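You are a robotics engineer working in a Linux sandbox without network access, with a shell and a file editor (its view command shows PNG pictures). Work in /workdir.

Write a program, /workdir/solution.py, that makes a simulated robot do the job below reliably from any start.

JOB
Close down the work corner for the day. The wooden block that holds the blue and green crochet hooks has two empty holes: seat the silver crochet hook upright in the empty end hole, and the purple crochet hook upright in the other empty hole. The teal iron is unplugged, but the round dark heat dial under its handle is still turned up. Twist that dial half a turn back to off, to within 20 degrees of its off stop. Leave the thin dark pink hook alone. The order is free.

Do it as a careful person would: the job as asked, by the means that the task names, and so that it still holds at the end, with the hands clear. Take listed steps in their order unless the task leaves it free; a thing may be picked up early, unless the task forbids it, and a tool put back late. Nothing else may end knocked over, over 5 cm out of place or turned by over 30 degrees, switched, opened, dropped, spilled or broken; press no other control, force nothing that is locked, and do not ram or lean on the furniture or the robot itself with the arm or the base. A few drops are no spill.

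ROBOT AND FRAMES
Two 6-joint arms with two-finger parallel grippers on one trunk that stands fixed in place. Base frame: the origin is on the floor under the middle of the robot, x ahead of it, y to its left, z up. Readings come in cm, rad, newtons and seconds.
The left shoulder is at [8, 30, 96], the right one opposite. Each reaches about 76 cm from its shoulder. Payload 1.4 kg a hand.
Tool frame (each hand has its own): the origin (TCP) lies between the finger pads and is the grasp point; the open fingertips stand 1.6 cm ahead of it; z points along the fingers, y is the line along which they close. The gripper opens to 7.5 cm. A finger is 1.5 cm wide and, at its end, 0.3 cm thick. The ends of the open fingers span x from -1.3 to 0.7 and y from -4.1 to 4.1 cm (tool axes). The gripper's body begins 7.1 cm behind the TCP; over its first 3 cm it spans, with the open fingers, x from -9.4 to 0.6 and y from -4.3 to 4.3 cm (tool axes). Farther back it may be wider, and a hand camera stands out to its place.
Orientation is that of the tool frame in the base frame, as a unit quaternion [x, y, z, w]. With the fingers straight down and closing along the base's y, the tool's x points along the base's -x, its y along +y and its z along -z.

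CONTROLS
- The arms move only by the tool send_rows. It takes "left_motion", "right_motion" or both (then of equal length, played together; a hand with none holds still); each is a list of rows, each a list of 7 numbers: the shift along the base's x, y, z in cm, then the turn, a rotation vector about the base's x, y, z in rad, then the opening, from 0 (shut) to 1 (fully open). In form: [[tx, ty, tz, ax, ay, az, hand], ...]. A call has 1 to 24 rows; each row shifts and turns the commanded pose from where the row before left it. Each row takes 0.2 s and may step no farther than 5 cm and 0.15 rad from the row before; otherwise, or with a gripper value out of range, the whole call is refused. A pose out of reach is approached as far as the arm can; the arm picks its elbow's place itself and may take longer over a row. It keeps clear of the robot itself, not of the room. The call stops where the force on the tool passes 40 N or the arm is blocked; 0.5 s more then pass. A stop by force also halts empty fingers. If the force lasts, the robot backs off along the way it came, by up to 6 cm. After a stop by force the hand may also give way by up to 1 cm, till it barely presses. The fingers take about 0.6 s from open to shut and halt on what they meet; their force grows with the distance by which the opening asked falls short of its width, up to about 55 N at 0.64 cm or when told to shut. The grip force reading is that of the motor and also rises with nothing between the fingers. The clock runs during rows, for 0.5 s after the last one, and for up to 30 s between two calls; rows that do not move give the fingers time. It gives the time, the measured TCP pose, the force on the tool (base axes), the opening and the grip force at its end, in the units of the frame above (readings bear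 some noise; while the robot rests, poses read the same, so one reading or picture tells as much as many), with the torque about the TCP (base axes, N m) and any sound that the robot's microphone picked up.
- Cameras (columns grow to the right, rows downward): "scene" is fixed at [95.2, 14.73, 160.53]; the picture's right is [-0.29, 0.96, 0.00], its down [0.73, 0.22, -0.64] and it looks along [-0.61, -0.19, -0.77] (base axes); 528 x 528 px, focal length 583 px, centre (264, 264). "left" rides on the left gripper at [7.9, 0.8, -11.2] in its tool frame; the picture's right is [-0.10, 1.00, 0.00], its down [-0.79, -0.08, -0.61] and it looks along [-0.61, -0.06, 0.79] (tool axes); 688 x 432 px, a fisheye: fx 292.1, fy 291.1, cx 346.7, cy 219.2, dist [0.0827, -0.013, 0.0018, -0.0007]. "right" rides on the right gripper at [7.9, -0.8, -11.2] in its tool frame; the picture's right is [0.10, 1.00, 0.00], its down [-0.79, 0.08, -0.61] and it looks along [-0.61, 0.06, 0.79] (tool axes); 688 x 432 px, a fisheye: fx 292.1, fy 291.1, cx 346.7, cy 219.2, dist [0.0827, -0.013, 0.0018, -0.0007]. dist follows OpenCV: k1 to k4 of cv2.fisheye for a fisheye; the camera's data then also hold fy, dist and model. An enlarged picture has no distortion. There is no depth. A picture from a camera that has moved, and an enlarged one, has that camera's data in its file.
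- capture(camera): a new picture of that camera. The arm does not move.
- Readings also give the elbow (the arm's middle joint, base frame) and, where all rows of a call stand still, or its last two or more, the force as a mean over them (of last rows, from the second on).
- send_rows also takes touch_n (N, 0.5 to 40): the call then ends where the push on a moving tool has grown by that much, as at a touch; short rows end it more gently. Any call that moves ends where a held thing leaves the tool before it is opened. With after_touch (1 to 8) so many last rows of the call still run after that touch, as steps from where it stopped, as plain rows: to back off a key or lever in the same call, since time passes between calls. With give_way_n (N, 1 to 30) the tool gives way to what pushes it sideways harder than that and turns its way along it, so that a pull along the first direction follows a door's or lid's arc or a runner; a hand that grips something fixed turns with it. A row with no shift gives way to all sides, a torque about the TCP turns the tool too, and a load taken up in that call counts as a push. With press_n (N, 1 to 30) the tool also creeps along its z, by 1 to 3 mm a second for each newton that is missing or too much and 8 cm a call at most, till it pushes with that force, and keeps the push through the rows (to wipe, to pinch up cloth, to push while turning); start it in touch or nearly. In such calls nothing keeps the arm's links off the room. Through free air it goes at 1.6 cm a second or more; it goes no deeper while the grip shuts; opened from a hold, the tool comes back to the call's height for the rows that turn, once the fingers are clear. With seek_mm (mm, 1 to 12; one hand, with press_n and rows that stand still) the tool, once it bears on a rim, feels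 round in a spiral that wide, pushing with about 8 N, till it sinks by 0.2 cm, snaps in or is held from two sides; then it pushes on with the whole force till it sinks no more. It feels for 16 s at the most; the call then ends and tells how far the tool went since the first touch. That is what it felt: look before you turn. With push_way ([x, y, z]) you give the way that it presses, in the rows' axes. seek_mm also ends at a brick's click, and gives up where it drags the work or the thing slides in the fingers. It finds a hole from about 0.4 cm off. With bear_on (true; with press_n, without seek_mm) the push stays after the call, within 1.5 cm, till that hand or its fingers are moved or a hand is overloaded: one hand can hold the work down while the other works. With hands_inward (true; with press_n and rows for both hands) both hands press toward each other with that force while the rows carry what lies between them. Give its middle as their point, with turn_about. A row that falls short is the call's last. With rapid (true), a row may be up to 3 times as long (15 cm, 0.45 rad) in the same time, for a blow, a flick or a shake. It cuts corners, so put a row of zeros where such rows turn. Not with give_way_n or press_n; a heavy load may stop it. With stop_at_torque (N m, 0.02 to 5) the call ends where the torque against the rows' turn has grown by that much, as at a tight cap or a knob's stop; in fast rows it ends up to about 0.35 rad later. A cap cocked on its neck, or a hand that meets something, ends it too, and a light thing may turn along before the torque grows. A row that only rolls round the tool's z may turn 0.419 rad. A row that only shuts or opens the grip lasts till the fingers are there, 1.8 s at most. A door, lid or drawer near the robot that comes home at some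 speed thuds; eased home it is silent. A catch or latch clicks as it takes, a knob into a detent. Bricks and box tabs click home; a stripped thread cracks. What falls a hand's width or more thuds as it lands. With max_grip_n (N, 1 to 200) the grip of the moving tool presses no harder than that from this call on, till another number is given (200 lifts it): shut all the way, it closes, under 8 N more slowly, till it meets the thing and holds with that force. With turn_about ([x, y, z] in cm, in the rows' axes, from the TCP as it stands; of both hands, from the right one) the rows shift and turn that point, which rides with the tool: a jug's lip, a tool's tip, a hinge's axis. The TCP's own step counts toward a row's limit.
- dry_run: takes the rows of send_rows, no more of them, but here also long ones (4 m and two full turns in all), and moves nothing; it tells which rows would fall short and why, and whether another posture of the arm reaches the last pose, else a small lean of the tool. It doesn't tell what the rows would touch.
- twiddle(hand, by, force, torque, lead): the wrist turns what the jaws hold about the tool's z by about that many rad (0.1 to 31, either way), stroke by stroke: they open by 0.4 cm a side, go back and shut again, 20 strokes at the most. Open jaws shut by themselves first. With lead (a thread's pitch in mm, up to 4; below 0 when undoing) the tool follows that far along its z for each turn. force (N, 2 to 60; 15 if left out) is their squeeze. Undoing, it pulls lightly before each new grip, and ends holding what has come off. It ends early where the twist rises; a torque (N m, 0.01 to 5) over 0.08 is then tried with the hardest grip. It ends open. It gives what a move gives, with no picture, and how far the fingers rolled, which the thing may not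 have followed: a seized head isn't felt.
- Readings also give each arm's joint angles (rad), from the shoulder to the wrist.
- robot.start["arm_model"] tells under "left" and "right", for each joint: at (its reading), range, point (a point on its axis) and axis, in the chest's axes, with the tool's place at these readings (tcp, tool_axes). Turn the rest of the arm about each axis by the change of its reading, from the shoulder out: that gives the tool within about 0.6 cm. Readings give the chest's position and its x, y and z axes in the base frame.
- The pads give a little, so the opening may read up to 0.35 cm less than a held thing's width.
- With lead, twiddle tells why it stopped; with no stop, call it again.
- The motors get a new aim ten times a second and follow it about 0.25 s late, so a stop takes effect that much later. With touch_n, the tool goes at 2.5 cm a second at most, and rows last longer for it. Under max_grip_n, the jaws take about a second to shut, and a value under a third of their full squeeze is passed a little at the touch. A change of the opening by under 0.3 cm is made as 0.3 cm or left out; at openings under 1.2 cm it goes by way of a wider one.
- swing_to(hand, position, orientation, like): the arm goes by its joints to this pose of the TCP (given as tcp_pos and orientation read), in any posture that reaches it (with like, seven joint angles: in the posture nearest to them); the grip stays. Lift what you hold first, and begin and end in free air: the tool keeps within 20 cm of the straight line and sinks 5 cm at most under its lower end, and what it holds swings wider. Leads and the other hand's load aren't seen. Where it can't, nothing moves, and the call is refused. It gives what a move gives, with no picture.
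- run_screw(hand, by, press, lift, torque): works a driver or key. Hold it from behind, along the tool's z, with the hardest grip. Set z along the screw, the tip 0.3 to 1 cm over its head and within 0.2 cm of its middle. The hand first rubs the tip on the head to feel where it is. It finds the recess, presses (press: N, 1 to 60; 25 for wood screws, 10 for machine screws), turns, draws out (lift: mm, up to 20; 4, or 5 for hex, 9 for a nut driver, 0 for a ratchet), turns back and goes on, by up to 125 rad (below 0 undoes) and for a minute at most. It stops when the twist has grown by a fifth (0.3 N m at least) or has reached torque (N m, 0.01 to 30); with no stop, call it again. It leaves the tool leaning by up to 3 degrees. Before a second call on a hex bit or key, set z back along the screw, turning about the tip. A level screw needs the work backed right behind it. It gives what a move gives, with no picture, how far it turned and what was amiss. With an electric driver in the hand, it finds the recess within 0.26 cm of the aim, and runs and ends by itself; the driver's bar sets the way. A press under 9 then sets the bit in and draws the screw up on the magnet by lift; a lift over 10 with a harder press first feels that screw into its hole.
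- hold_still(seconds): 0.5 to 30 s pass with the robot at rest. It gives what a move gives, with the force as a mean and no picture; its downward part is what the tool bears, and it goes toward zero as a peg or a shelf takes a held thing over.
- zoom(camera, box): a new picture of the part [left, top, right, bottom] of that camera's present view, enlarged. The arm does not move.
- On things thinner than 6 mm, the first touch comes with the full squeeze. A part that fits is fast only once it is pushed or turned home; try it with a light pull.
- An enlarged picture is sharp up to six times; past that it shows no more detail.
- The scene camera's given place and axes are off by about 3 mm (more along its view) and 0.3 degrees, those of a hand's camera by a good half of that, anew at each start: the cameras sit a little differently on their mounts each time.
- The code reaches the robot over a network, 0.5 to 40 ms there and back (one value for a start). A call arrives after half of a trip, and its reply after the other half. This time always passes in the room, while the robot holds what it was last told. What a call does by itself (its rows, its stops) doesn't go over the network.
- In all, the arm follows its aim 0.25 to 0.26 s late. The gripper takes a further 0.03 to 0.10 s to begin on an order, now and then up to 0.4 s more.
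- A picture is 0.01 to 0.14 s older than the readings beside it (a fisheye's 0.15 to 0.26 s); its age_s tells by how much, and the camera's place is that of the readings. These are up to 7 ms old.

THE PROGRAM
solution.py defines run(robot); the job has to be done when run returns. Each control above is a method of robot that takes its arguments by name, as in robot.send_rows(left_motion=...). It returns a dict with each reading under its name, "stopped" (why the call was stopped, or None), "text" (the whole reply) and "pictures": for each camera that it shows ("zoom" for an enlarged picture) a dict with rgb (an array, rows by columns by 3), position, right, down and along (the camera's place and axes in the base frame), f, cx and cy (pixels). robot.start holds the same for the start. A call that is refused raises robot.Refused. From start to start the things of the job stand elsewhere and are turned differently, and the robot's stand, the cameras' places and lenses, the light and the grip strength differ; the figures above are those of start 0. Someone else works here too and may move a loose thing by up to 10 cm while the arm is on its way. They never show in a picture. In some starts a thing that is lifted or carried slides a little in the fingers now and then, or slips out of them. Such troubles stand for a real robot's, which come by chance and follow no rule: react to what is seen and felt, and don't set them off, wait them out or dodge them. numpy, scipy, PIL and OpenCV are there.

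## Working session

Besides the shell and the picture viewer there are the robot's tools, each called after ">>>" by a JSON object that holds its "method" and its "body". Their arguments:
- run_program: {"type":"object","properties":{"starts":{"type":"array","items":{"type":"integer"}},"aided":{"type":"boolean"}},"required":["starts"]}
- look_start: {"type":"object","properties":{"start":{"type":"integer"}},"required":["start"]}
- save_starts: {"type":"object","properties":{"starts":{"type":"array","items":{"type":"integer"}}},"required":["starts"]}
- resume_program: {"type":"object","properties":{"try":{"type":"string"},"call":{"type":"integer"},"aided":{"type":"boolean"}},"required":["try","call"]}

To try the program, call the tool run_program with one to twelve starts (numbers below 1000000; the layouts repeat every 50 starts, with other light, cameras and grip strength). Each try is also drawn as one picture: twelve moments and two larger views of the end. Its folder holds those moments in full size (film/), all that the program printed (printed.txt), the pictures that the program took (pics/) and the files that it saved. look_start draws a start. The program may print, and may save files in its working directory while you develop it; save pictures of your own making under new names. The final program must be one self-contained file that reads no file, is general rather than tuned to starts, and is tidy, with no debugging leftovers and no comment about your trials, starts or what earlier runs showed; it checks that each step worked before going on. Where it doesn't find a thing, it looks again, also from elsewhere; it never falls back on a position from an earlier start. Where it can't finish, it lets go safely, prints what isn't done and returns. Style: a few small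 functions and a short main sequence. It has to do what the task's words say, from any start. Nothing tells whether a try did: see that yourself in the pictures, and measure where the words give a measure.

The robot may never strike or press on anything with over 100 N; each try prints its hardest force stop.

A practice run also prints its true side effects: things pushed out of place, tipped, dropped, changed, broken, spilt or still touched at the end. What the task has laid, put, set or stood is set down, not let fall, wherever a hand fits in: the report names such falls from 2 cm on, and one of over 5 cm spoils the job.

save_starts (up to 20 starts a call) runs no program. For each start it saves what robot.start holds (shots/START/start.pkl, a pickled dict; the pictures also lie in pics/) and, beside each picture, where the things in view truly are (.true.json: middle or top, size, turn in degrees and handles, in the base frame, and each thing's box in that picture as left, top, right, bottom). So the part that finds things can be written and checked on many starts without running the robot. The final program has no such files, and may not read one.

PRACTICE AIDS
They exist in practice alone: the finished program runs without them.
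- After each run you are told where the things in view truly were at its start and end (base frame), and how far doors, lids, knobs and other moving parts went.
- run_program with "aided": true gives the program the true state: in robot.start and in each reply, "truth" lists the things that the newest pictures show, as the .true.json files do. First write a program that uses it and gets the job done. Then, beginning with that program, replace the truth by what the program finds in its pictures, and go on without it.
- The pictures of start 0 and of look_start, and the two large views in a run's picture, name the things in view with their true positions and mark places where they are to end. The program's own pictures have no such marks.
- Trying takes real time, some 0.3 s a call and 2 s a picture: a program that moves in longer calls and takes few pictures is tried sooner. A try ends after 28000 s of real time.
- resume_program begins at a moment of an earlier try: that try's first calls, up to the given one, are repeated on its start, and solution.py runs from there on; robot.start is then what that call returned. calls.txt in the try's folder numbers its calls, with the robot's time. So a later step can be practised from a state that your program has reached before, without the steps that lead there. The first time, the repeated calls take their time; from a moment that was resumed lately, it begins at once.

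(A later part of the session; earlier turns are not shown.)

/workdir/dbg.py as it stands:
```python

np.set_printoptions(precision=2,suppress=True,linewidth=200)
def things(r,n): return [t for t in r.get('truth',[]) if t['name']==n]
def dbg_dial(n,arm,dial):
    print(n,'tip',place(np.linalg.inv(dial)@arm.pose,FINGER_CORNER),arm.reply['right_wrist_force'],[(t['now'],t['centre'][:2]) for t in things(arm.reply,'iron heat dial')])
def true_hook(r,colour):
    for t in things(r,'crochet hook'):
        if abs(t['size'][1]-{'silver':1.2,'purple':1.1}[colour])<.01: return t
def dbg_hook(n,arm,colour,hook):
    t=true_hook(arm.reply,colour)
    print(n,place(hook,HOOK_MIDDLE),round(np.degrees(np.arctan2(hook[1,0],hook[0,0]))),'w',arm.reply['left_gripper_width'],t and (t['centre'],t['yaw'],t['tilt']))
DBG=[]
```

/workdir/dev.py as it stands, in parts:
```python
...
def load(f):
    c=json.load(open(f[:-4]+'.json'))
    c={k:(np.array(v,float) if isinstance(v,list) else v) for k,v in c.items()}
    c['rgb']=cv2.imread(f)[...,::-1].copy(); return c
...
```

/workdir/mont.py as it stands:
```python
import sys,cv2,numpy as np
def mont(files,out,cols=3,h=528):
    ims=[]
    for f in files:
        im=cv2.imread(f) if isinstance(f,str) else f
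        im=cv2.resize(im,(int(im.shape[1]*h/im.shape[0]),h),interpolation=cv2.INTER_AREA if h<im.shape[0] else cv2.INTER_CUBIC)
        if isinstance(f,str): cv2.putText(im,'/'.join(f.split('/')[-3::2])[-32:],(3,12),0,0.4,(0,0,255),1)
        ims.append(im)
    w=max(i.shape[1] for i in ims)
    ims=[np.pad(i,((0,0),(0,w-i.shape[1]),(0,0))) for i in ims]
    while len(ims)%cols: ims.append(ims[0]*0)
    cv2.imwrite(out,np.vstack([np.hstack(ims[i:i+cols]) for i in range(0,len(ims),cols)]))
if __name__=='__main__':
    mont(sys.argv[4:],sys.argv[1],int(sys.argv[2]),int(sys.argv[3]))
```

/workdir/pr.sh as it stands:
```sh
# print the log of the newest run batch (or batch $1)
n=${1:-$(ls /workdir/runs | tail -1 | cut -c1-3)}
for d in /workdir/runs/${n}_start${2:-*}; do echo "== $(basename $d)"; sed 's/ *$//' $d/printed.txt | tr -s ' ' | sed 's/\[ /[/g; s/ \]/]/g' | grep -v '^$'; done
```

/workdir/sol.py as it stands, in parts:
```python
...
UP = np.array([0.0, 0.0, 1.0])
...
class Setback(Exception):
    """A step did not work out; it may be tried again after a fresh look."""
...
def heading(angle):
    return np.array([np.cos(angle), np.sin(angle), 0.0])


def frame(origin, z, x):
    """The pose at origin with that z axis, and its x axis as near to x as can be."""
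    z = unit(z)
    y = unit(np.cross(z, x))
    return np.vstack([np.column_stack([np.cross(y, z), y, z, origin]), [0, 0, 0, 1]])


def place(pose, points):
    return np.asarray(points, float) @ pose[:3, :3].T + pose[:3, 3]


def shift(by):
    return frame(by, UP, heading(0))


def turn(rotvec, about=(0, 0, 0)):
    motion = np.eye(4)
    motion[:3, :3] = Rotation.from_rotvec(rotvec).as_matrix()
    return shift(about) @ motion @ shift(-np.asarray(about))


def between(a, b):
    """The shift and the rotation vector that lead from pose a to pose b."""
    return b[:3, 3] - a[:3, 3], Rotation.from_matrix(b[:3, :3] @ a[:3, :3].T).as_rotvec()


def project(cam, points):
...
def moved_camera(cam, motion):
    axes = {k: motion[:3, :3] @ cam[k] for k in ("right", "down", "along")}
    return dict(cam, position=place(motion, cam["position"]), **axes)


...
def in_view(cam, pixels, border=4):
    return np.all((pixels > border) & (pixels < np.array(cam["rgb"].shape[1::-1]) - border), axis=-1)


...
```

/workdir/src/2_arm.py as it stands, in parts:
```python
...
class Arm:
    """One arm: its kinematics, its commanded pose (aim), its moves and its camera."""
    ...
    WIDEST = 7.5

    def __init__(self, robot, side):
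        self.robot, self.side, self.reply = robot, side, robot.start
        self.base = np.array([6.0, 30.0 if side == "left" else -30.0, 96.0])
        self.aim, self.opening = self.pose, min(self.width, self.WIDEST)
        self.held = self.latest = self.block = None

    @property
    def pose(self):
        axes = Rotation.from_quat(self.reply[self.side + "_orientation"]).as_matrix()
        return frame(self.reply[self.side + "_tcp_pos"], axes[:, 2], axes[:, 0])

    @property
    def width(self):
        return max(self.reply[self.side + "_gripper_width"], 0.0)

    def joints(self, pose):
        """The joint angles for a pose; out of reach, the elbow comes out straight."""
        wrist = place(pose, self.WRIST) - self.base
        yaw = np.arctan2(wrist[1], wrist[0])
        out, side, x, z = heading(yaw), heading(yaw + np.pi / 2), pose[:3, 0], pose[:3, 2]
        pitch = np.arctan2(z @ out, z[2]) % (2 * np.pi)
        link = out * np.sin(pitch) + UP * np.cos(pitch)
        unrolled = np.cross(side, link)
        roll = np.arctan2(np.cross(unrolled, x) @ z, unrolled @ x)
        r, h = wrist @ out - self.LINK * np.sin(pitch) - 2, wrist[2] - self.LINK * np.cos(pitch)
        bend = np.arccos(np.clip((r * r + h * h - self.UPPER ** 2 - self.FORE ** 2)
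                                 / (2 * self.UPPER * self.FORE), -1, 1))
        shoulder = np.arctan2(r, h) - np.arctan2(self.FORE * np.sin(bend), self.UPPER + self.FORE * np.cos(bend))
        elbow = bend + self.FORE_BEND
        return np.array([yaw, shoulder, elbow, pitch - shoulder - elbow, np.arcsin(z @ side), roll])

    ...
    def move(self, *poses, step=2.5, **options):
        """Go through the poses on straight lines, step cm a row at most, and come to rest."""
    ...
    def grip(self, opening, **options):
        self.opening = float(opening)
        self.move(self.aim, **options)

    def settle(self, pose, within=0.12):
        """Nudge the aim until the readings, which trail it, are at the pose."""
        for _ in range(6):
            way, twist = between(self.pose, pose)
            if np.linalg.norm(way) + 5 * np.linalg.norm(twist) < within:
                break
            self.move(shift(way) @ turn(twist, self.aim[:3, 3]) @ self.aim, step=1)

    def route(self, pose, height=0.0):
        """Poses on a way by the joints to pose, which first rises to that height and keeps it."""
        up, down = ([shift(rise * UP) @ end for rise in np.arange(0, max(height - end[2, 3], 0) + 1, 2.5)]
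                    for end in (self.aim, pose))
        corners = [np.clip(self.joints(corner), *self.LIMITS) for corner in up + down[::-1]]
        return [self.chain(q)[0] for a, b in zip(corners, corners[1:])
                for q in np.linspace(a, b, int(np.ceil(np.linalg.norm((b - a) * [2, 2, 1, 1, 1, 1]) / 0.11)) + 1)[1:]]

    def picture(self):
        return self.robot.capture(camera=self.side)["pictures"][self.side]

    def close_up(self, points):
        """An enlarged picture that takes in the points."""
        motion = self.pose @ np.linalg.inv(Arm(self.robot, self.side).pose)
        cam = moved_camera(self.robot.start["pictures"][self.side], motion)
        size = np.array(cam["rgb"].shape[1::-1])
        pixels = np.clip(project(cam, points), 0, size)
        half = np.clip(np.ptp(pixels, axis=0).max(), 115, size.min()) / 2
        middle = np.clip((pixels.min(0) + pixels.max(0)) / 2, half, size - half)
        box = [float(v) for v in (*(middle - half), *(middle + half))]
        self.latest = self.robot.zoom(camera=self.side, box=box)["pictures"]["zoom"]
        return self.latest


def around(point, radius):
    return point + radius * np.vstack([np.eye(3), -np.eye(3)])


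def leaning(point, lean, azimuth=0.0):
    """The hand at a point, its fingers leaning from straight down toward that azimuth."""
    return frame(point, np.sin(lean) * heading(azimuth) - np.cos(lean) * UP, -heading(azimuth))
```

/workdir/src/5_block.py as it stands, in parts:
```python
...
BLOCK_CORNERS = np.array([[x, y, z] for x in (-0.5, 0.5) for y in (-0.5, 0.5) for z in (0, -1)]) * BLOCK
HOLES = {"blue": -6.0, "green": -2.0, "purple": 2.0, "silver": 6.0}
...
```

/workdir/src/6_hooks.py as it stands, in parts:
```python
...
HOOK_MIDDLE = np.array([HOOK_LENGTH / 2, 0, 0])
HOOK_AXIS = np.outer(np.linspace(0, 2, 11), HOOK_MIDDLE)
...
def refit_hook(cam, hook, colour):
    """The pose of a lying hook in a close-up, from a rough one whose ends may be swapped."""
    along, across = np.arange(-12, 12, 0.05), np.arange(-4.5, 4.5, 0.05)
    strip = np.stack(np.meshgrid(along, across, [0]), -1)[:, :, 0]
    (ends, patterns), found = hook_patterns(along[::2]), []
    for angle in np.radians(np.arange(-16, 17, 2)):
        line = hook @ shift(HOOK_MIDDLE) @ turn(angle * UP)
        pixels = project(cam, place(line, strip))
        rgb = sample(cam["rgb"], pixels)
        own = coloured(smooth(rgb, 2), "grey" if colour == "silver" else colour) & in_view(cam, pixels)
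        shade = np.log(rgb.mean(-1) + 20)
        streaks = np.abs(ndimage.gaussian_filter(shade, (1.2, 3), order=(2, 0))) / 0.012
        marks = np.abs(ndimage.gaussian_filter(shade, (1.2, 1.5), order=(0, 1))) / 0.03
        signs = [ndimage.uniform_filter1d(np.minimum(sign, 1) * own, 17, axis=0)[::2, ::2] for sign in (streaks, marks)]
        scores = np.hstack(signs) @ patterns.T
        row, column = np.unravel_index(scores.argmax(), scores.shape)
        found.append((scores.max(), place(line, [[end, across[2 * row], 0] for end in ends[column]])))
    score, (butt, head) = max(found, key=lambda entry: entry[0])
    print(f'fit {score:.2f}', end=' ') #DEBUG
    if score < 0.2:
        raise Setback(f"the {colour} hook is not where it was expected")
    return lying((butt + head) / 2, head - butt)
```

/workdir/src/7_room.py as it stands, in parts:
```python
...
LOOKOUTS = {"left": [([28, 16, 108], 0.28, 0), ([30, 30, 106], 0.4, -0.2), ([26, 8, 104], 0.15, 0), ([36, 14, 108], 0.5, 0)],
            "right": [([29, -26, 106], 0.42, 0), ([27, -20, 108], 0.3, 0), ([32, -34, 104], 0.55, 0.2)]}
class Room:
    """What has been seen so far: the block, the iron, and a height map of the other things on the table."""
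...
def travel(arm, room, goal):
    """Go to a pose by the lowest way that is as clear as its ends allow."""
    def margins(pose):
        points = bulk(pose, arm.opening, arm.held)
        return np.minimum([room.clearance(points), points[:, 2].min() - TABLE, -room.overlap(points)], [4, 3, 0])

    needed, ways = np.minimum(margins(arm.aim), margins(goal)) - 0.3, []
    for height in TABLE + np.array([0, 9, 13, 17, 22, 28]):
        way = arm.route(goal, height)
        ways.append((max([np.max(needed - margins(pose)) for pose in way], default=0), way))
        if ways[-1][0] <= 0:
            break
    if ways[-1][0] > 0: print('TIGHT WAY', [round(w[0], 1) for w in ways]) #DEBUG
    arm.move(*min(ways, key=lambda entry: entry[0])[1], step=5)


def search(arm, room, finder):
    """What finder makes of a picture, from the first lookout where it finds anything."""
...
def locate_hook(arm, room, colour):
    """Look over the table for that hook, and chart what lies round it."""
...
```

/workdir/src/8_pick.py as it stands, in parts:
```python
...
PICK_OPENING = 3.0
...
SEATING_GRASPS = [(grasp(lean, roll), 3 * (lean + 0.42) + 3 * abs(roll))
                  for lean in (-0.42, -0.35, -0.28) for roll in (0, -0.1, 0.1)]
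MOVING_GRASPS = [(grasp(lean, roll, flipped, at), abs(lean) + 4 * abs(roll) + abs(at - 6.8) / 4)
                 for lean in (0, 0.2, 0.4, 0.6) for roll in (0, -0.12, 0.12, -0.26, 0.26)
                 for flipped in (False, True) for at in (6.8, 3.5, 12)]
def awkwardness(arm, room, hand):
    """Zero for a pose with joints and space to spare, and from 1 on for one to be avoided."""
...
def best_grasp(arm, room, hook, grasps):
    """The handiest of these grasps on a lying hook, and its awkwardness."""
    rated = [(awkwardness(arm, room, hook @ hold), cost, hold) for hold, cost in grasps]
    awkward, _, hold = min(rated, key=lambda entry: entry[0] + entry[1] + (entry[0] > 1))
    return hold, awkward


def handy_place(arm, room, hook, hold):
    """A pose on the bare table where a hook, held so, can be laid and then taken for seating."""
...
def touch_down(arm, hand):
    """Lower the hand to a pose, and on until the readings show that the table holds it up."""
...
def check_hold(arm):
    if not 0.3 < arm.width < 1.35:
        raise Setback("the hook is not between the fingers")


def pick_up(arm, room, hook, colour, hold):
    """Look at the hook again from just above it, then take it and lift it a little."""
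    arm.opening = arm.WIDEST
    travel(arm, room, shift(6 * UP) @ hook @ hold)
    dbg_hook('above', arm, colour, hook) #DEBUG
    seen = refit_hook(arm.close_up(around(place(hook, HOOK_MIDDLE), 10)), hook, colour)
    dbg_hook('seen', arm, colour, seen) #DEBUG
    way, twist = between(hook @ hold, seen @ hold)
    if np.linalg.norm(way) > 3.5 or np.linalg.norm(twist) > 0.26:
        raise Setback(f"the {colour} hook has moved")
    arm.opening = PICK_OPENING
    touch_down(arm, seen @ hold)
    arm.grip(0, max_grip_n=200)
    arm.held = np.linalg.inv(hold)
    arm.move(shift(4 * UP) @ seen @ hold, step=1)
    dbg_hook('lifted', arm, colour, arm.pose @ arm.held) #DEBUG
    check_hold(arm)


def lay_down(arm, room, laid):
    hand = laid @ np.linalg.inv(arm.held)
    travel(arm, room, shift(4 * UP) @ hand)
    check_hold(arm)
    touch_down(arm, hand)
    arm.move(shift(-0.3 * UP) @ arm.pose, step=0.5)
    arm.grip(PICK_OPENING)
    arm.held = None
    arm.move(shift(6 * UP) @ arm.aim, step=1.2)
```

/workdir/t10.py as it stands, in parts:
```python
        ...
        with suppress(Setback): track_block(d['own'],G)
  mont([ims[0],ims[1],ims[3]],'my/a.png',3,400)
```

```bash
cd /workdir && python3 - <<'EOF'
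p='src/2_arm.py'; s=open(p).read()
a=s.index('    def settle'); b=s.index('    def route')
s=s[:a]+'''    def nudge(self, pose):
        """Move the aim on by as much as the readings, which trail it, are off the pose."""
        way, twist = between(self.pose, pose)
        self.move(shift(way) @ turn(twist, self.aim[:3, 3]) @ self.aim, step=1)

    def settle(self, pose, within=0.12):
        """Nudge the hand until it is at the pose, or until something holds it back."""
        for _ in range(10):
            way, twist = between(self.pose, pose)
            if np.linalg.norm(way) + 5 * np.linalg.norm(twist) < within or self.strain > 2:
                break
            self.nudge(pose)

'''+s[b:]
s=s.replace('''    def joints(self, pose):''','''    @property
    def strain(self):
        return np.linalg.norm(between(self.pose, self.aim)[0])

    def joints(self, pose):''')
s=s.replace('''    def picture(self):''','''    def camera(self, pose):
        motion = pose @ np.linalg.inv(Arm(self.robot, self.side).pose)
        return moved_camera(self.robot.start["pictures"][self.side], motion)

    def picture(self):''')
s=s.replace('''        motion = self.pose @ np.linalg.inv(Arm(self.robot, self.side).pose)
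        cam = moved_camera(self.robot.start["pictures"][self.side], motion)
''','''        cam = self.camera(self.pose)
''')
open(p,'w').write(s)

p='src/7_room.py'; s=open(p).read()
s=s.replace('''    if ways[-1][0] > 0: print('TIGHT WAY', [round(w[0], 1) for w in ways]) #DEBUG
    arm.move(*min(ways, key=lambda entry: entry[0])[1], step=5)
''','''    if ways[-1][0] > 0: print('TIGHT WAY', [round(float(w[0]), 1) for w in ways]) #DEBUG
    shortfall, way = min(ways, key=lambda entry: entry[0])
    if shortfall > 2:
        raise Setback(f"the {arm.side} hand has no clear way")
    arm.move(*way, step=5)
''')
open(p,'w').write(s)

p='src/6_hooks.py'; s=open(p).read()
s=s.replace('''    if score < 0.2:
''','''    if score < {"purple": 0.25, "silver": 0.45}[colour]:
''')
open(p,'w').write(s)

p='src/8_pick.py'; s=open(p).read()
a=s.index('def pick_up'); b=s.index('def lay_down')
s=s[:a]+'''def overlooking(arm, hook, hold):
    """A pose a little above a grasp, drawn back until the camera takes in the whole hook."""
    for back in range(0, 13, 3):
        pose = hook @ shift([back * np.sign(hold[0, 0]), 0, 6]) @ hold
        cam = arm.camera(pose)
        if in_view(cam, project(cam, place(hook, HOOK_AXIS)), 35).all():
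            break
    return pose


def pick_up(arm, room, hook, colour, hold):
    """Look at the hook again from just above it, then take it and lift it a little."""
    arm.opening = arm.WIDEST
    travel(arm, room, overlooking(arm, hook, hold))
    dbg_hook('above', arm, colour, hook) #DEBUG
    seen = refit_hook(arm.close_up(around(place(hook, HOOK_MIDDLE), 10)), hook, colour)
    dbg_hook('seen', arm, colour, seen) #DEBUG
    way, twist = between(hook @ hold, seen @ hold)
    if np.linalg.norm(way) > 3.5 or np.linalg.norm(twist) > 0.26:
        raise Setback(f"the {colour} hook has moved")
    arm.opening = PICK_OPENING
    arm.move(shift(5 * UP) @ seen @ hold)
    touch_down(arm, seen @ hold)
    dbg_save('low', colour=colour, hook=seen, hold=hold, cam=arm.close_up(around(arm.pose[:3, 3], 6)), pose=arm.pose, truth=arm.reply.get('truth')) #DEBUG
    arm.grip(0, max_grip_n=200)
    arm.held = np.linalg.inv(hold)
    arm.move(shift(4 * UP) @ seen @ hold, step=1)
    dbg_hook('lifted', arm, colour, arm.pose @ arm.held) #DEBUG
    check_hold(arm)


'''+s[b:]
open(p,'w').write(s)

p='src/9_seat.py'; s=open(p).read()
s=s.rstrip()+'''


def upright(block, colour, height=0.0, back=0.0):
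    """A hook standing with its butt that high over its hole, and that far back toward the robot."""
    ahead = block[:3, :3] @ heading(np.sign(block[0, 1]) * np.pi / 2 - 0.2)
    return frame(place(block, [HOLES[colour], 0, height]) - back * ahead, -ahead, block[:3, 2])


def watching(watcher, room, colour):
    """The pose from which the other hand sees the hole from the side."""
    hole = upright(room.block, colour)[:3, 3]
    poses = [leaning(hole - distance * heading(azimuth) + 19 * UP, 0.92, azimuth)
             for distance in (21, 18) for azimuth in np.radians([68, 58, 48])]
    return min(poses, key=lambda pose: awkwardness(watcher, room, pose))


def sight_hook(arms, colour, expected, with_butt):
    """Look with both hands at the block and at a hook; gives the hook's pose as the first hand's readings have it."""
    arm, watcher = arms
    shaft = place(np.linalg.inv(arm.block) @ expected(), np.vstack([around(point, 2) for point in HOOK_AXIS[:5]]))
    for each in arms:
        each.block = track_block(each.close_up(place(each.block, [*shaft, *1.3 * BLOCK_CORNERS])), each.block)
    side = moved_camera(watcher.latest, arm.block @ np.linalg.inv(watcher.block))
    return triangulate(arm.latest, side, expected(), colour, with_butt)


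def measure_hook(arms, room, colour, with_butt=True):
    """Where the held hook truly is in the room; notes how it lies in the fingers."""
    arm = arms[0]
    check_hold(arm)
    seen = sight_hook(arms, colour, lambda: arm.pose @ arm.held, with_butt)
    arm.held = np.linalg.inv(arm.pose) @ seen
    hook = room.block @ np.linalg.inv(arm.block) @ seen
    dbg_seat(arm, room, colour, hook) #DEBUG
    return hook


def steering(arm, hook, goal):
    """The hand's pose that brings the held hook from where it was measured to the goal."""
    way, twist = between(hook, goal)
    return shift(way) @ turn(twist, (arm.pose @ arm.held)[:3, 3]) @ arm.pose


def line_up(arms, room, colour, hook):
    """Bring the hook to stand just over its hole; gives where it was last measured."""
    for height, within in ((2.6, 0.5), (0.8, 0.1)):
        goal = upright(room.block, colour, height)
        for _ in range(5):
            arms[0].settle(steering(arms[0], hook, goal), within)
            hook = measure_hook(arms, room, colour, with_butt=height > 2)
            way, twist = between(hook, goal)
            if np.abs(way * [1, 1, 0.3]).max() < within and np.linalg.norm(twist[:2]) < 0.04:
                break
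    return hook


def sink(arm, depth):
    """Lower the hand straight down in small steps, while nothing holds it up; gives how far it went."""
    start, stalls = arm.pose, 0
    while (sunk := start[2, 3] - arm.pose[2, 3]) < depth - 0.15 and stalls < 4:
        arm.nudge(shift(-(sunk + 0.35) * UP) @ start)
        stalls += start[2, 3] - arm.pose[2, 3] < sunk + 0.12
        print(between(start, arm.pose)[0], end='') #DEBUG
    print() #DEBUG
    return sunk


def insert(arms, room, colour):
    arm, hook = arms[0], measure_hook(arms, room, colour)
    for _ in range(4):
        hook = line_up(arms, room, colour, hook)
        above, height = arm.aim, hook[2, 3] - room.block[2, 3]
        if sink(arm, height + 4.2) > height + 3:
            return
        arm.move(shift(2 * UP) @ above, step=1)
        hook = measure_hook(arms, room, colour)
    raise Setback(f"the {colour} hook does not go into its hole")


def seat(arms, room, colour):
    arm, watcher = arms
    staging = upright(room.block, colour, 3.5, 11) @ np.linalg.inv(arm.held)
    travel(arm, room, staging)
    check_hold(arm)
    travel(watcher, room, watching(watcher, room, colour))
    arm.block = watcher.block = room.block
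    try:
        insert(arms, room, colour)
        dbg_seat(arm, room, colour) #DEBUG
        arm.grip(2.4)
        arm.held = None
        arm.move(shift(2 * UP) @ arm.aim @ shift([0, 0, -3]), step=1)
    finally:
        arm.move(staging)
    hook = sight_hook(arms, colour, lambda: upright(arm.block, colour), False)
    dbg_seat(arm, room, colour, room.block @ np.linalg.inv(arm.block) @ hook) #DEBUG
    travel(watcher, room, leaning(*LOOKOUTS["right"][0]))


'''
open(p,'w').write(s)
EOF
cat >> dbg.py <<'EOF'
import pickle
SAVED=[]
def dbg_save(kind,**d):
    SAVED.append(kind); pickle.dump(d,open(f'd{len(SAVED):03d}_{kind}.pkl','wb'))
def dbg_seat(arm,room,colour,hook=None):
    out=[]
    if hook is not None:
        out=['butt',hook[:3,3]-upright(room.block,colour)[:3,3],'ax',hook[:2,0]]
        if arm.held is not None: out+=['grip',place(np.linalg.inv(arm.held),[0,0,1.6])]
    t=true_hook(arm.reply,colour); tb=things(arm.reply,'hook stand')
    if t and tb:
        tb=tb[0]; TB=frame([*tb['centre'][:2],79.5],UP,heading(np.radians(tb['yaw'])))
        out+=['true',np.array(t['centre'])-upright(TB,colour)[:3,3],tb['centre'],tb['yaw']]
        if hook is not None: out+=['err',place(TB@np.linalg.inv(room.block)@hook,HOOK_MIDDLE)-t['centre']]
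    print(*out)
_track,_tri,_move=track_block,triangulate,Arm.move
def track_block(cam,block):
    if LIVE: dbg_save('block',cam=cam,block=block)
    return _track(cam,block)
def triangulate(*a):
    if LIVE: dbg_save('shaft',args=a)
    return _tri(*a)
LAST={}; LIVE=[]
def _spy(self,*a,**k):
    LIVE[:]=[1]
    try: _move(self,*a,**k)
    finally:
        for c in ('purple','silver'):
            t=true_hook(self.reply,c)
            if t:
                if c in LAST and t['centre'][2]<75 and LAST[c][2]<75 and np.linalg.norm(np.subtract(t['centre'],LAST[c]))>1.5: print('MOVED',c,LAST[c],t['centre'],'tcp',self.pose[:3,3],self.opening)
                LAST[c]=t['centre']
Arm.move=_spy
EOF
cat > e8.py <<'EOF'
def run(robot):
    L,R=arms=Arm(robot,'left'),Arm(robot,'right'); room=Room()
    for a in (L,R): a.move(shift([-2,0,10])@a.aim)
    room.dial=search(R,room,guess_dial)
    for colour in ('purple','silver'):
      for attempt in range(5):
        try:
            hook=locate_hook(L,room,colour)
            hold,awk=best_grasp(L,room,hook,SEATING_GRASPS); print('awk',awk)
            if awk>1:
                hold,awk=best_grasp(L,room,hook,MOVING_GRASPS); laid=handy_place(L,room,hook,hold); print('move',awk,hold[:3,2]); dbg_hook('lay',L,colour,laid)
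                pick_up(L,room,hook,colour,hold); lay_down(L,room,laid); continue
            pick_up(L,room,hook,colour,hold)
        except Setback as e:
            print('SETBACK',e); L.held=None; L.grip(3); L.move(shift(5*UP)@L.aim); continue
        try: seat(arms,room,colour)
        except Setback as e: print('SETBACK',e); print(' '*3000); return
        break
    print(' '*3000)
EOF
sh build.sh e8.py; python3 -c "import solution"
```

```text
(no output)
```

>>> {"method": "run_program", "body": {"starts": [16,27], "aided": true}}

```text
start 16: the program ran to its end; ended at 226 s after 162 calls; force stops 0; side effects: none; picture: runs/020_start16/film.png
truly, at the start (base frame, cm): iron heat dial middle [48.0, -17.5, 81.9], turned to 180.0 degrees (shut 0.0, open 270.0); crochet hook middle [33.8, 11.9, 74.4], turned 85.0 degrees; fourth hook slot top [57.0, 14.0, 75.0], turned -90.0 degrees; crochet hook middle [51.3, 36.3, 74.4], turned -151.0 degrees; third hook slot top [57.0, 18.0, 75.0], turned -90.0 degrees; crochet hook middle [57.0, 26.0, 82.5], turned 9.0 degrees; crochet hook middle [56.5, 22.5, 82.4], turned 136.0 degrees; iron middle [48.0, -16.0, 81.6], turned -90.0 degrees; yarn scale tare button middle [38.4, 48.5, 75.9], slid to -0.0 (shut 0.0, open 0.2); hook stand middle [57.0, 20.0, 76.7], turned -90.0 degrees; yarn scale middle [47.0, 54.0, 74.9], turned -90.0 degrees; bead bowl middle [68.0, 36.0, 76.6], turned -90.0 degrees; crochet hook middle [73.0, 18.0, 74.2], turned -90.0 degrees; cotton lining middle [74.5, -20.4, 75.3], its own corners [[64.6, -9.7, 75.3], [63.5, -29.1, 75.3], [83.1, -30.4, 75.7], [84.3, -11.0, 75.3]], 100% lying open; felt pressing mat middle [74.0, -14.5, 74.6], turned -90.0 degrees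; granny square middle [70.0, 52.0, 74.3], its own corners [[62.1, 55.0, 74.3], [67.0, 44.1, 74.3], [77.9, 49.0, 74.3], [73.0, 59.9, 74.3]], 100% lying open
truly, at the end (base frame, cm): iron heat dial middle [48.0, -17.5, 81.9], turned to 180.0 degrees (shut 0.0, open 270.0); crochet hook middle [57.1, 14.1, 82.5], turned 77.0 degrees; fourth hook slot top [57.0, 14.0, 75.0], turned -90.0 degrees; crochet hook middle [57.0, 18.1, 82.5], turned 54.0 degrees; third hook slot top [57.0, 18.0, 75.0], turned -90.0 degrees; crochet hook middle [56.5, 22.5, 82.4], turned 136.0 degrees; crochet hook middle [57.0, 26.0, 82.5], turned -130.0 degrees; hook stand middle [57.0, 20.0, 76.7], turned -90.0 degrees; crochet hook middle [73.0, 18.0, 74.2], turned -90.0 degrees; bead bowl middle [68.0, 36.0, 76.6], turned -90.0 degrees; yarn scale tare button middle [38.4, 48.5, 75.9], slid to -0.0 (shut 0.0, open 0.2); iron middle [48.0, -16.0, 81.6], turned -90.0 degrees; yarn scale middle [47.0, 54.0, 74.9], turned -90.0 degrees; lid middle [85.0, 31.0, 83.4], turned -90.0 degrees; bead jar middle [85.0, 31.0, 78.9], turned -90.0 degrees
truly, parts that move: iron heat dial turns from 0 (shut) to 270 (open) degrees: 180 at the start, 180 to 180 on the way, 180 at the end; yarn scale tare button slides from 0 (shut) to 2 (open) mm: -0 at the start, -0 to -0 on the way, -0 at the end

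start 27: the program ran to its end; ended at 262 s after 176 calls; force stops 2, the hardest at 40 N; side effects: none; picture: runs/020_start27/film.png
truly, at the start (base frame, cm): iron heat dial middle [43.0, -27.5, 81.9], turned to 180.0 degrees (shut 0.0, open 270.0); crochet hook middle [39.1, -1.0, 74.4], turned -29.0 degrees; fourth hook slot top [52.0, 4.0, 75.0], turned -90.0 degrees; crochet hook middle [42.0, 25.6, 74.4], turned 13.0 degrees; third hook slot top [52.0, 8.0, 75.0], turned -90.0 degrees; iron middle [43.0, -26.0, 81.6], turned -90.0 degrees; yarn scale tare button middle [33.4, 38.5, 75.9], slid to -0.0 (shut 0.0, open 0.2); crochet hook middle [52.0, 16.0, 82.5], turned 9.0 degrees; yarn scale middle [42.0, 44.0, 74.9], turned -90.0 degrees; crochet hook middle [51.5, 12.5, 82.4], turned 136.0 degrees; hook stand middle [52.0, 10.0, 76.7], turned -90.0 degrees; bead bowl middle [63.0, 26.0, 76.6], turned -90.0 degrees; granny square middle [65.0, 42.0, 74.3], its own corners [[57.1, 45.0, 74.3], [62.0, 34.1, 74.3], [72.9, 39.0, 74.3], [68.0, 49.9, 74.3]], 100% lying open; cotton lining middle [69.5, -30.4, 75.3], its own corners [[59.6, -19.7, 75.3], [58.5, -39.1, 75.3], [78.1, -40.4, 75.7], [79.3, -21.0, 75.3]], 100% lying open; felt pressing mat middle [69.0, -24.5, 74.6], turned -90.0 degrees; crochet hook middle [68.0, 8.0, 74.2], turned -90.0 degrees
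truly, at the end (base frame, cm): iron heat dial middle [43.0, -27.5, 81.9], turned to 180.0 degrees (shut 0.0, open 270.0); crochet hook middle [39.1, -1.0, 74.4], turned -29.0 degrees; fourth hook slot top [52.4, 3.0, 75.0], turned -90.0 degrees; crochet hook middle [52.5, 7.2, 82.5], turned 69.0 degrees; third hook slot top [52.5, 7.0, 75.0], turned -90.0 degrees; crochet hook middle [51.8, 11.7, 82.4], turned 135.0 degrees; hook stand middle [52.5, 9.0, 76.7], turned -90.0 degrees; crochet hook middle [51.6, 14.5, 82.4], turned -164.0 degrees; iron middle [43.0, -26.0, 81.6], turned -90.0 degrees; crochet hook middle [68.0, 8.0, 74.2], turned -90.0 degrees; yarn scale tare button middle [33.4, 38.5, 75.9], slid to -0.0 (shut 0.0, open 0.2); bead bowl middle [65.0, 26.4, 76.6], turned -83.0 degrees; yarn scale middle [42.0, 44.0, 74.9], turned -90.0 degrees; felt pressing mat middle [69.0, -24.5, 74.6], turned -90.0 degrees
truly, parts that move: iron heat dial turns from 0 (shut) to 270 (open) degrees: 180 at the start, 180 to 180 on the way, 180 at the end; yarn scale tare button slides from 0 (shut) to 2 (open) mm: -0 at the start, -0 to -0 on the way, -0 at the end
```

```bash
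cd /workdir && sh pr.sh | sed 's/sight//g; s/block //g; s/([0-9.]* [-0-9.]* [-0-9.]*)//g' | tr -s ' ' | grep -v '^above\|^seen\|^down\|^lay'
```

```text
== 020_start16
0.92 purple [0.72] fit 0.41 awk inf
move 0.0 [0. 0. -1.]
fit 0.45 seen [51.34 36.65 74.4] -150 w 7.5 ([51.3, 36.3, 74.4], -151.0, 0)
lifted [50.86 36.87 77.53] -150 w 0.68 ([50.7, 36.9, 77.5], -150.0, 2)
0.89 purple [0.79] fit 0.53 awk 0.0
fit 0.48 seen [44.7 26.62 74.4] -100 w 7.5 ([44.5, 26.4, 74.4], -100.0, 0)
lifted [44.33 26.79 77.84] -100 w 0.68 ([44.2, 26.6, 77.5], -100.0, 0)
0.96 0.97 1.43 1.26 butt [-10.77 2.47 3.73] ax [0.03 -0.02] grip [5.93 -0.09 0.01] true [-10.4 2.5 11.] [57.0, 20.0, 76.7] -90.0 err [-0.12 -0.11 0.18]
0.92 0.95 1.38 1.33 butt [0.25 0.07 2.68] ax [-0.01 0.01] grip [5.77 -0.04 0.03] true [0.2 0.2 9.9] [57.0, 20.0, 76.7] -90.0 err [0. -0.08 0.23]
0.93 0.93 1.27 1.09 butt [0.09 0.17 0.83] ax [0.01 0.] grip [5.77 -0.06 0.06] true [0.1 0.2 8.] [57.0, 20.0, 76.7] -90.0 err [0.05 -0.01 0.28]
0.97 0.94 1.27 1.13 butt [-0.09 -0.11 0.75] ax [0.01 -0.] grip [5.77 -0.07 0.07] true [-0.1 -0.1 7.9] [57.0, 20.0, 76.7] -90.0 err [0.06 -0.02 0.3]
0.97 0.92 1.29 1.08 butt [0.01 -0.03 0.86] ax [-0. -0.] grip [5.77 -0.06 0.04] true [-0.1 0. 8.] [57.0, 20.0, 76.7] -90.0 err [0.08 -0.03 0.31]
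[-0.03 0.04 -0.23][0.06 -0.05 -0.63][-0.03 -0.04 -1.01][0.08 -0.05 -1.26][0.03 0.01 -1.58][-0.09 -0.05 -1.91][-0.11 0.04 -2.44][0.05 0.02 -2.72][0.05 -0.01 -3.09][0.06 0. -3.37][0.04 -0.03 -3.61][0.04 0. -3.97][-0.13 0.06 -4.54][-0.04 0.02 -4.8][-0.03 0.02 -5.11]
true [-0.1 0. 3.] [57.0, 20.0, 76.7] -90.0
0.96 0.94 1.16 1.06 butt [0.02 -0.07 0.] ax [0.01 0.05] true [0. 0.1 3.] [57.0, 20.0, 76.7] -90.0 err [0.09 0.18 4.44]
0.92 silver [0.34, 0.62, 0.53, 0.28] fit 0.62 awk 0.0
MOVED silver [33.8, 11.9, 74.4] [37.6, 8.4, 74.4] tcp [34.59 11.67 82.] 7.5
fit 0.57 seen [34. 12.23 74.45] 86 w 7.47 ([37.6, 8.4, 74.4], 84.0, 0)
MOVED silver [37.6, 8.4, 74.4] [40.0, 6.0, 74.4] tcp [34.1 11.73 81.1] 3.0
lifted [33.67 12.33 78.08] 86 w 0.0 ([40.0, 6.0, 74.4], 85.0, 0)
SETBACK the hook is not between the fingers
0.89 silver [0.59, 0.63, 0.51, 0.29] fit 0.67 awk 0.34964466129131666
fit 0.65 seen [40.2 6.22 74.45] 85 w 7.47 ([40.0, 6.0, 74.4], 85.0, 0)
lifted [39.9 6.39 77.8] 85 w 0.78 ([39.8, 6.2, 78.1], 85.0, 1)
0.92 0.95 1.20 1.21 butt [-10.54 2.69 2.88] ax [-0.02 0.01] grip [6.54 -0.11 0.04] true [-10.6 2.8 10.2] [57.0, 20.0, 76.7] -90.0 err [-0.1 0.02 0.13]
0.88 0.90 1.14 1.39 butt [0.07 -0.19 2.56] ax [0. 0.01] grip [6.41 -0.07 0.06] true [0. -0.2 9.8] [57.0, 20.0, 76.7] -90.0 err [0.08 0.06 0.21]
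0.99 0.86 1.11 1.28 butt [0.03 0.06 0.84] ax [0. 0.] grip [6.41 -0.05 0.16] true [0. 0.1 8.1] [57.0, 20.0, 76.7] -90.0 err [0.05 -0.02 0.19]
[-0.04 0.01 -0.35][0. -0.04 -0.81][0.04 -0.01 -1.06][-0.01 0.02 -1.34][-0.06 0.06 -1.79][-0.07 0.02 -2.26][0.01 0.03 -2.62][0.09 -0.02 -2.83][0.03 -0.03 -3.15][0.01 0. -3.43][0. -0.08 -3.83][0.03 0.02 -4.18][0.02 0.02 -4.59][0. -0.03 -4.85][-0.05 -0.04 -5.16]
true [0. 0. 3.] [57.0, 20.0, 76.7] -90.0
0.96 0.92 1.12 1.06 butt [0.1 0.03 0.] ax [-0.01 -0.] true [0.1 0.1 3.] [57.0, 20.0, 76.7] -90.0 err [-0.08 -0.07 4.45]
== 020_start27
0.75 purple [0.78] fit 0.51 awk 0.0
fit 0.51 seen [42. 25.69 74.4] 15 w 7.5 ([42.0, 25.6, 74.4], 13.0, 0)
MOVED purple [42.0, 25.6, 74.4] [48.9, 19.2, 74.4] tcp [41.52 25.45 78.06] 3.0
lifted [41.75 25.66 77.67] 15 w 0.0 ([48.9, 19.2, 74.4], 17.0, 0)
SETBACK the hook is not between the fingers
0.77 purple [0.56, 0.46, 0.15] fit 0.49 awk 15.006657404847095
move 2.4780182517352305 [0.56 -0.21 -0.8]
fit 0.32 seen [51.33 18.98 74.4] 18 w 7.5 ([48.9, 19.2, 74.4], 17.0, 0)
['t: 50.1', "left joints allow a turn about the tool's z of: [2.793, -1.396]", 'stops so far: 1, the hardest at 40 N', 'stopped in row 1 (left hand): the force on the tool passed its limit at 40 N (the readings are from after the stop); the commanded pose is now the measured one']
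SETBACK the left arm stopped: stopped in row 1 (left hand): the force on the tool passed its limit at 40 N (the readings are from after the stop); the commanded pose is now the measured one
0.77 purple [0.71] fit 0.50 awk 9.020793738271601
move 0.9635079992187768 [0.56 -0.21 -0.8]
fit 0.32 seen [51.62 19.42 74.4] 18 w 7.46 ([49.2, 19.6, 74.4], 16.0, 0)
['t: 70.1', "left joints allow a turn about the tool's z of: [2.793, -1.396]", 'stops so far: 2, the hardest at 40 N', 'stopped in row 1 (left hand): the force on the tool passed its limit at 40 N (the readings are from after the stop); the commanded pose is now the measured one']
SETBACK the left arm stopped: stopped in row 1 (left hand): the force on the tool passed its limit at 40 N (the readings are from after the stop); the commanded pose is now the measured one
0.80 purple [0.75] fit 0.50 awk 9.85199918238654
move 0.7594813570923521 [0. -0.26 -0.97]
fit 0.47 seen [50.4 19.84 74.4] 18 w 7.48 ([49.8, 20.0, 74.4], 17.0, 0)
lifted [49.36 19.9 77.07] 18 w 0.69 ([49.0, 20.4, 76.6], 17.0, 6)
0.79 purple [0.75] fit 0.56 awk 0.0
fit 0.48 seen [41.45 21.82 74.4] 48 w 7.48 ([41.8, 21.9, 74.4], 46.0, 0)
lifted [40.98 21.77 77.58] 48 w 0.67 ([41.3, 21.8, 78.0], 47.0, 3)
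0.88 0.98 1.34 1.37 butt [-10.8 2.84 1.87] ax [0. -0.08] grip [6.34 -0.08 -0.41] true [-10.6 2.7 9.2] [52.5, 9.0, 76.7] -90.0 err [-0.12 -0.16 0.09]
0.86 0.95 1.38 1.35 butt [-0.16 0.28 2.26] ax [0.01 0.01] grip [6.17 -0.02 -0.38] true [-0.1 0.4 9.5] [52.5, 9.0, 76.7] -90.0 err [0.03 -0.08 0.21]
0.92 0.95 1.22 1.12 butt [0.07 0.17 0.7] ax [-0. -0.] grip [6.17 -0.05 -0.35] true [0. 0.2 8.] [52.5, 9.0, 76.7] -90.0 err [0.05 -0.05 0.15]
0.94 0.96 1.23 1.14 butt [0.06 0.04 0.75] ax [-0. 0.] grip [6.17 -0.03 -0.34] true [0. 0.1 8.1] [52.5, 9.0, 76.7] -90.0 err [0.05 -0.02 0.1]
[0.01 -0.02 0.][0.05 -0.02 -0.01][0.1 -0.12 -0.29][0.11 -0.06 -0.48][0.05 -0.05 -0.75][-0.02 -0.05 -1.19][-0.04 0.01 -1.51][-0.04 -0.04 -1.84][-0.05 0.02 -2.26][-0.03 0.08 -2.63][-0.05 0.06 -3.16][-0.03 0.02 -3.61][0.17 0.03 -3.73][0. -0.07 -3.99][-0.04 0.01 -4.42][-0.07 0.08 -4.9]
true [-0.1 0.2 3.2] [52.5, 9.0, 76.7] -90.0
0.91 0.95 1.20 0.99 butt [-0.04 0.05 -0.] ax [0.02 0.05] true [0. 0.2 3.] [52.5, 9.0, 76.7] -90.0 err [0.09 0.19 4.44]
0.78 silver [0.66, 0.52, 0.4, 0.39] fit 0.57 awk inf
move 0.0 [0.56 0. -0.83]
fit 0.33 SETBACK the silver hook is not where it was expected
0.81 silver [0.66, 0.54, 0.41, 0.4] fit 0.57 awk inf
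move 0.0024724593496758995 [0.56 0. -0.83]
fit 0.35 SETBACK the silver hook is not where it was expected
0.82 silver [0.67, 0.51, 0.44, 0.43] fit 0.56 awk inf
move 0.08102662346611729 [0.56 0. -0.83]
fit 0.34 SETBACK the silver hook is not where it was expected
0.76 silver [0.68, 0.56, 0.55, 0.4] fit 0.57 awk inf
move 2.5729775715485424e-05 [0.56 0. -0.83]
fit 0.33 SETBACK the silver hook is not where it was expected
0.80 silver [0.66, 0.53, 0.43, 0.43] fit 0.56 awk inf
move 0.0024724593496758995 [0.56 0. -0.83]
fit 0.34 SETBACK the silver hook is not where it was expected
```

```bash
cd /workdir && cat > t11.py <<'EOF'
from sol import *
import glob,sys
from mont import mont
ims=[]
for f in sorted(glob.glob(f'runs/{sys.argv[1]}*/d*_low.pkl')):
    d=pickle.load(open(f,'rb')); im=d['cam']['rgb'][...,::-1].copy(); cv2.putText(im,f[9:],(5,25),0,0.9,(0,0,255),2); ims.append(im)
    t=true_hook(d,d['colour']); print(f,d['pose'][:3,3],t and t['centre'])
mont(ims[:15],'my/a.png',5,300)
EOF
python3 t11.py 020; ls runs/020_start27/pics | tail -8; sh pr.sh 020 27 | grep '^down'
```

```text
runs/020_start16/d001_low.pkl [51.95 36.98 75.5 ] [51.3, 36.3, 74.4]
runs/020_start16/d002_low.pkl [44.68 27.15 75.92] [44.5, 26.4, 74.4]
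runs/020_start16/d021_low.pkl [34.1  11.59 75.24] [40.0, 6.0, 74.4]
runs/020_start16/d022_low.pkl [40.06  5.62 75.35] [40.0, 6.0, 74.4]
runs/020_start27/d001_low.pkl [41.13 25.47 75.01] [48.9, 19.2, 74.4]
runs/020_start27/d002_low.pkl [46.52 17.85 76.95] [48.9, 19.2, 74.4]
runs/020_start27/d003_low.pkl [46.66 18.26 76.88] [49.2, 19.6, 74.4]
runs/020_start27/d004_low.pkl [54.39 21.52 76.  ] [49.8, 20.0, 74.4]
runs/020_start27/d005_low.pkl [41.02 21.31 75.19] [41.8, 21.9, 74.4]
199_left.json
199_left.png
200_zoom.json
200_zoom.png
201_zoom.json
201_zoom.png
204_zoom.json
204_zoom.png
down [-0.2 -0.04 -0.67] [-0.19 0.06 -2.18] [-4.3, -0.1, 4.8]
down [-0.09 0.05 1.2] [-0.15 0.17 -0.87] [-10.5, 1.5, 19.6]
down [-0.24 0.02 1.13] [0. 0. -1.] [-10.1, 1.1, 22.1]
down [-0.21 -0.12 0.3] [0.15 -0.03 -1.52] [0.2, 1.1, 5.5]
down [0.09 -0.02 0.23] [0.55 0. -1.04] [-3.5, 0.4, 8.2]
down [-0.03 -0.07 -0.49] [0.56 -0.13 -1.53] [-5.2, 0.2, 5.9]
```

View /workdir/my/a.png

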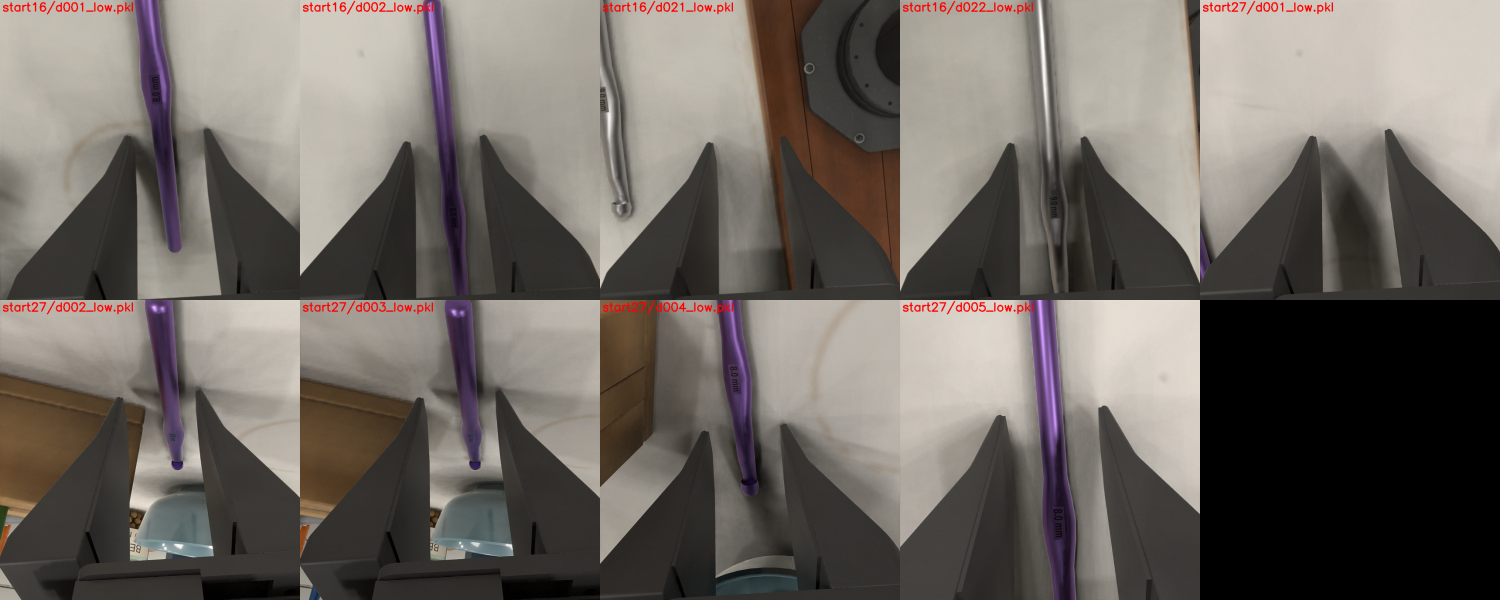

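```bash
cd /workdir && ls runs/020_start27/film; python3 - <<'EOF'
import glob,cv2
from mont import mont
f=sorted(glob.glob('runs/020_start27/film/*.png'))
print(cv2.imread(f[2]).shape)
mont(f[2:5]+['runs/020_start27/pics/204_zoom.png'],'my/a.png',2,500)
EOF
```

```text
00_0s.png
01_24s.png
02_44s.png
03_57s.png
04_77s.png
05_97s.png
06_119s.png
07_144s.png
08_170s.png
09_194s.png
10_232s.png
11_262s.png
(400, 640, 3)
```

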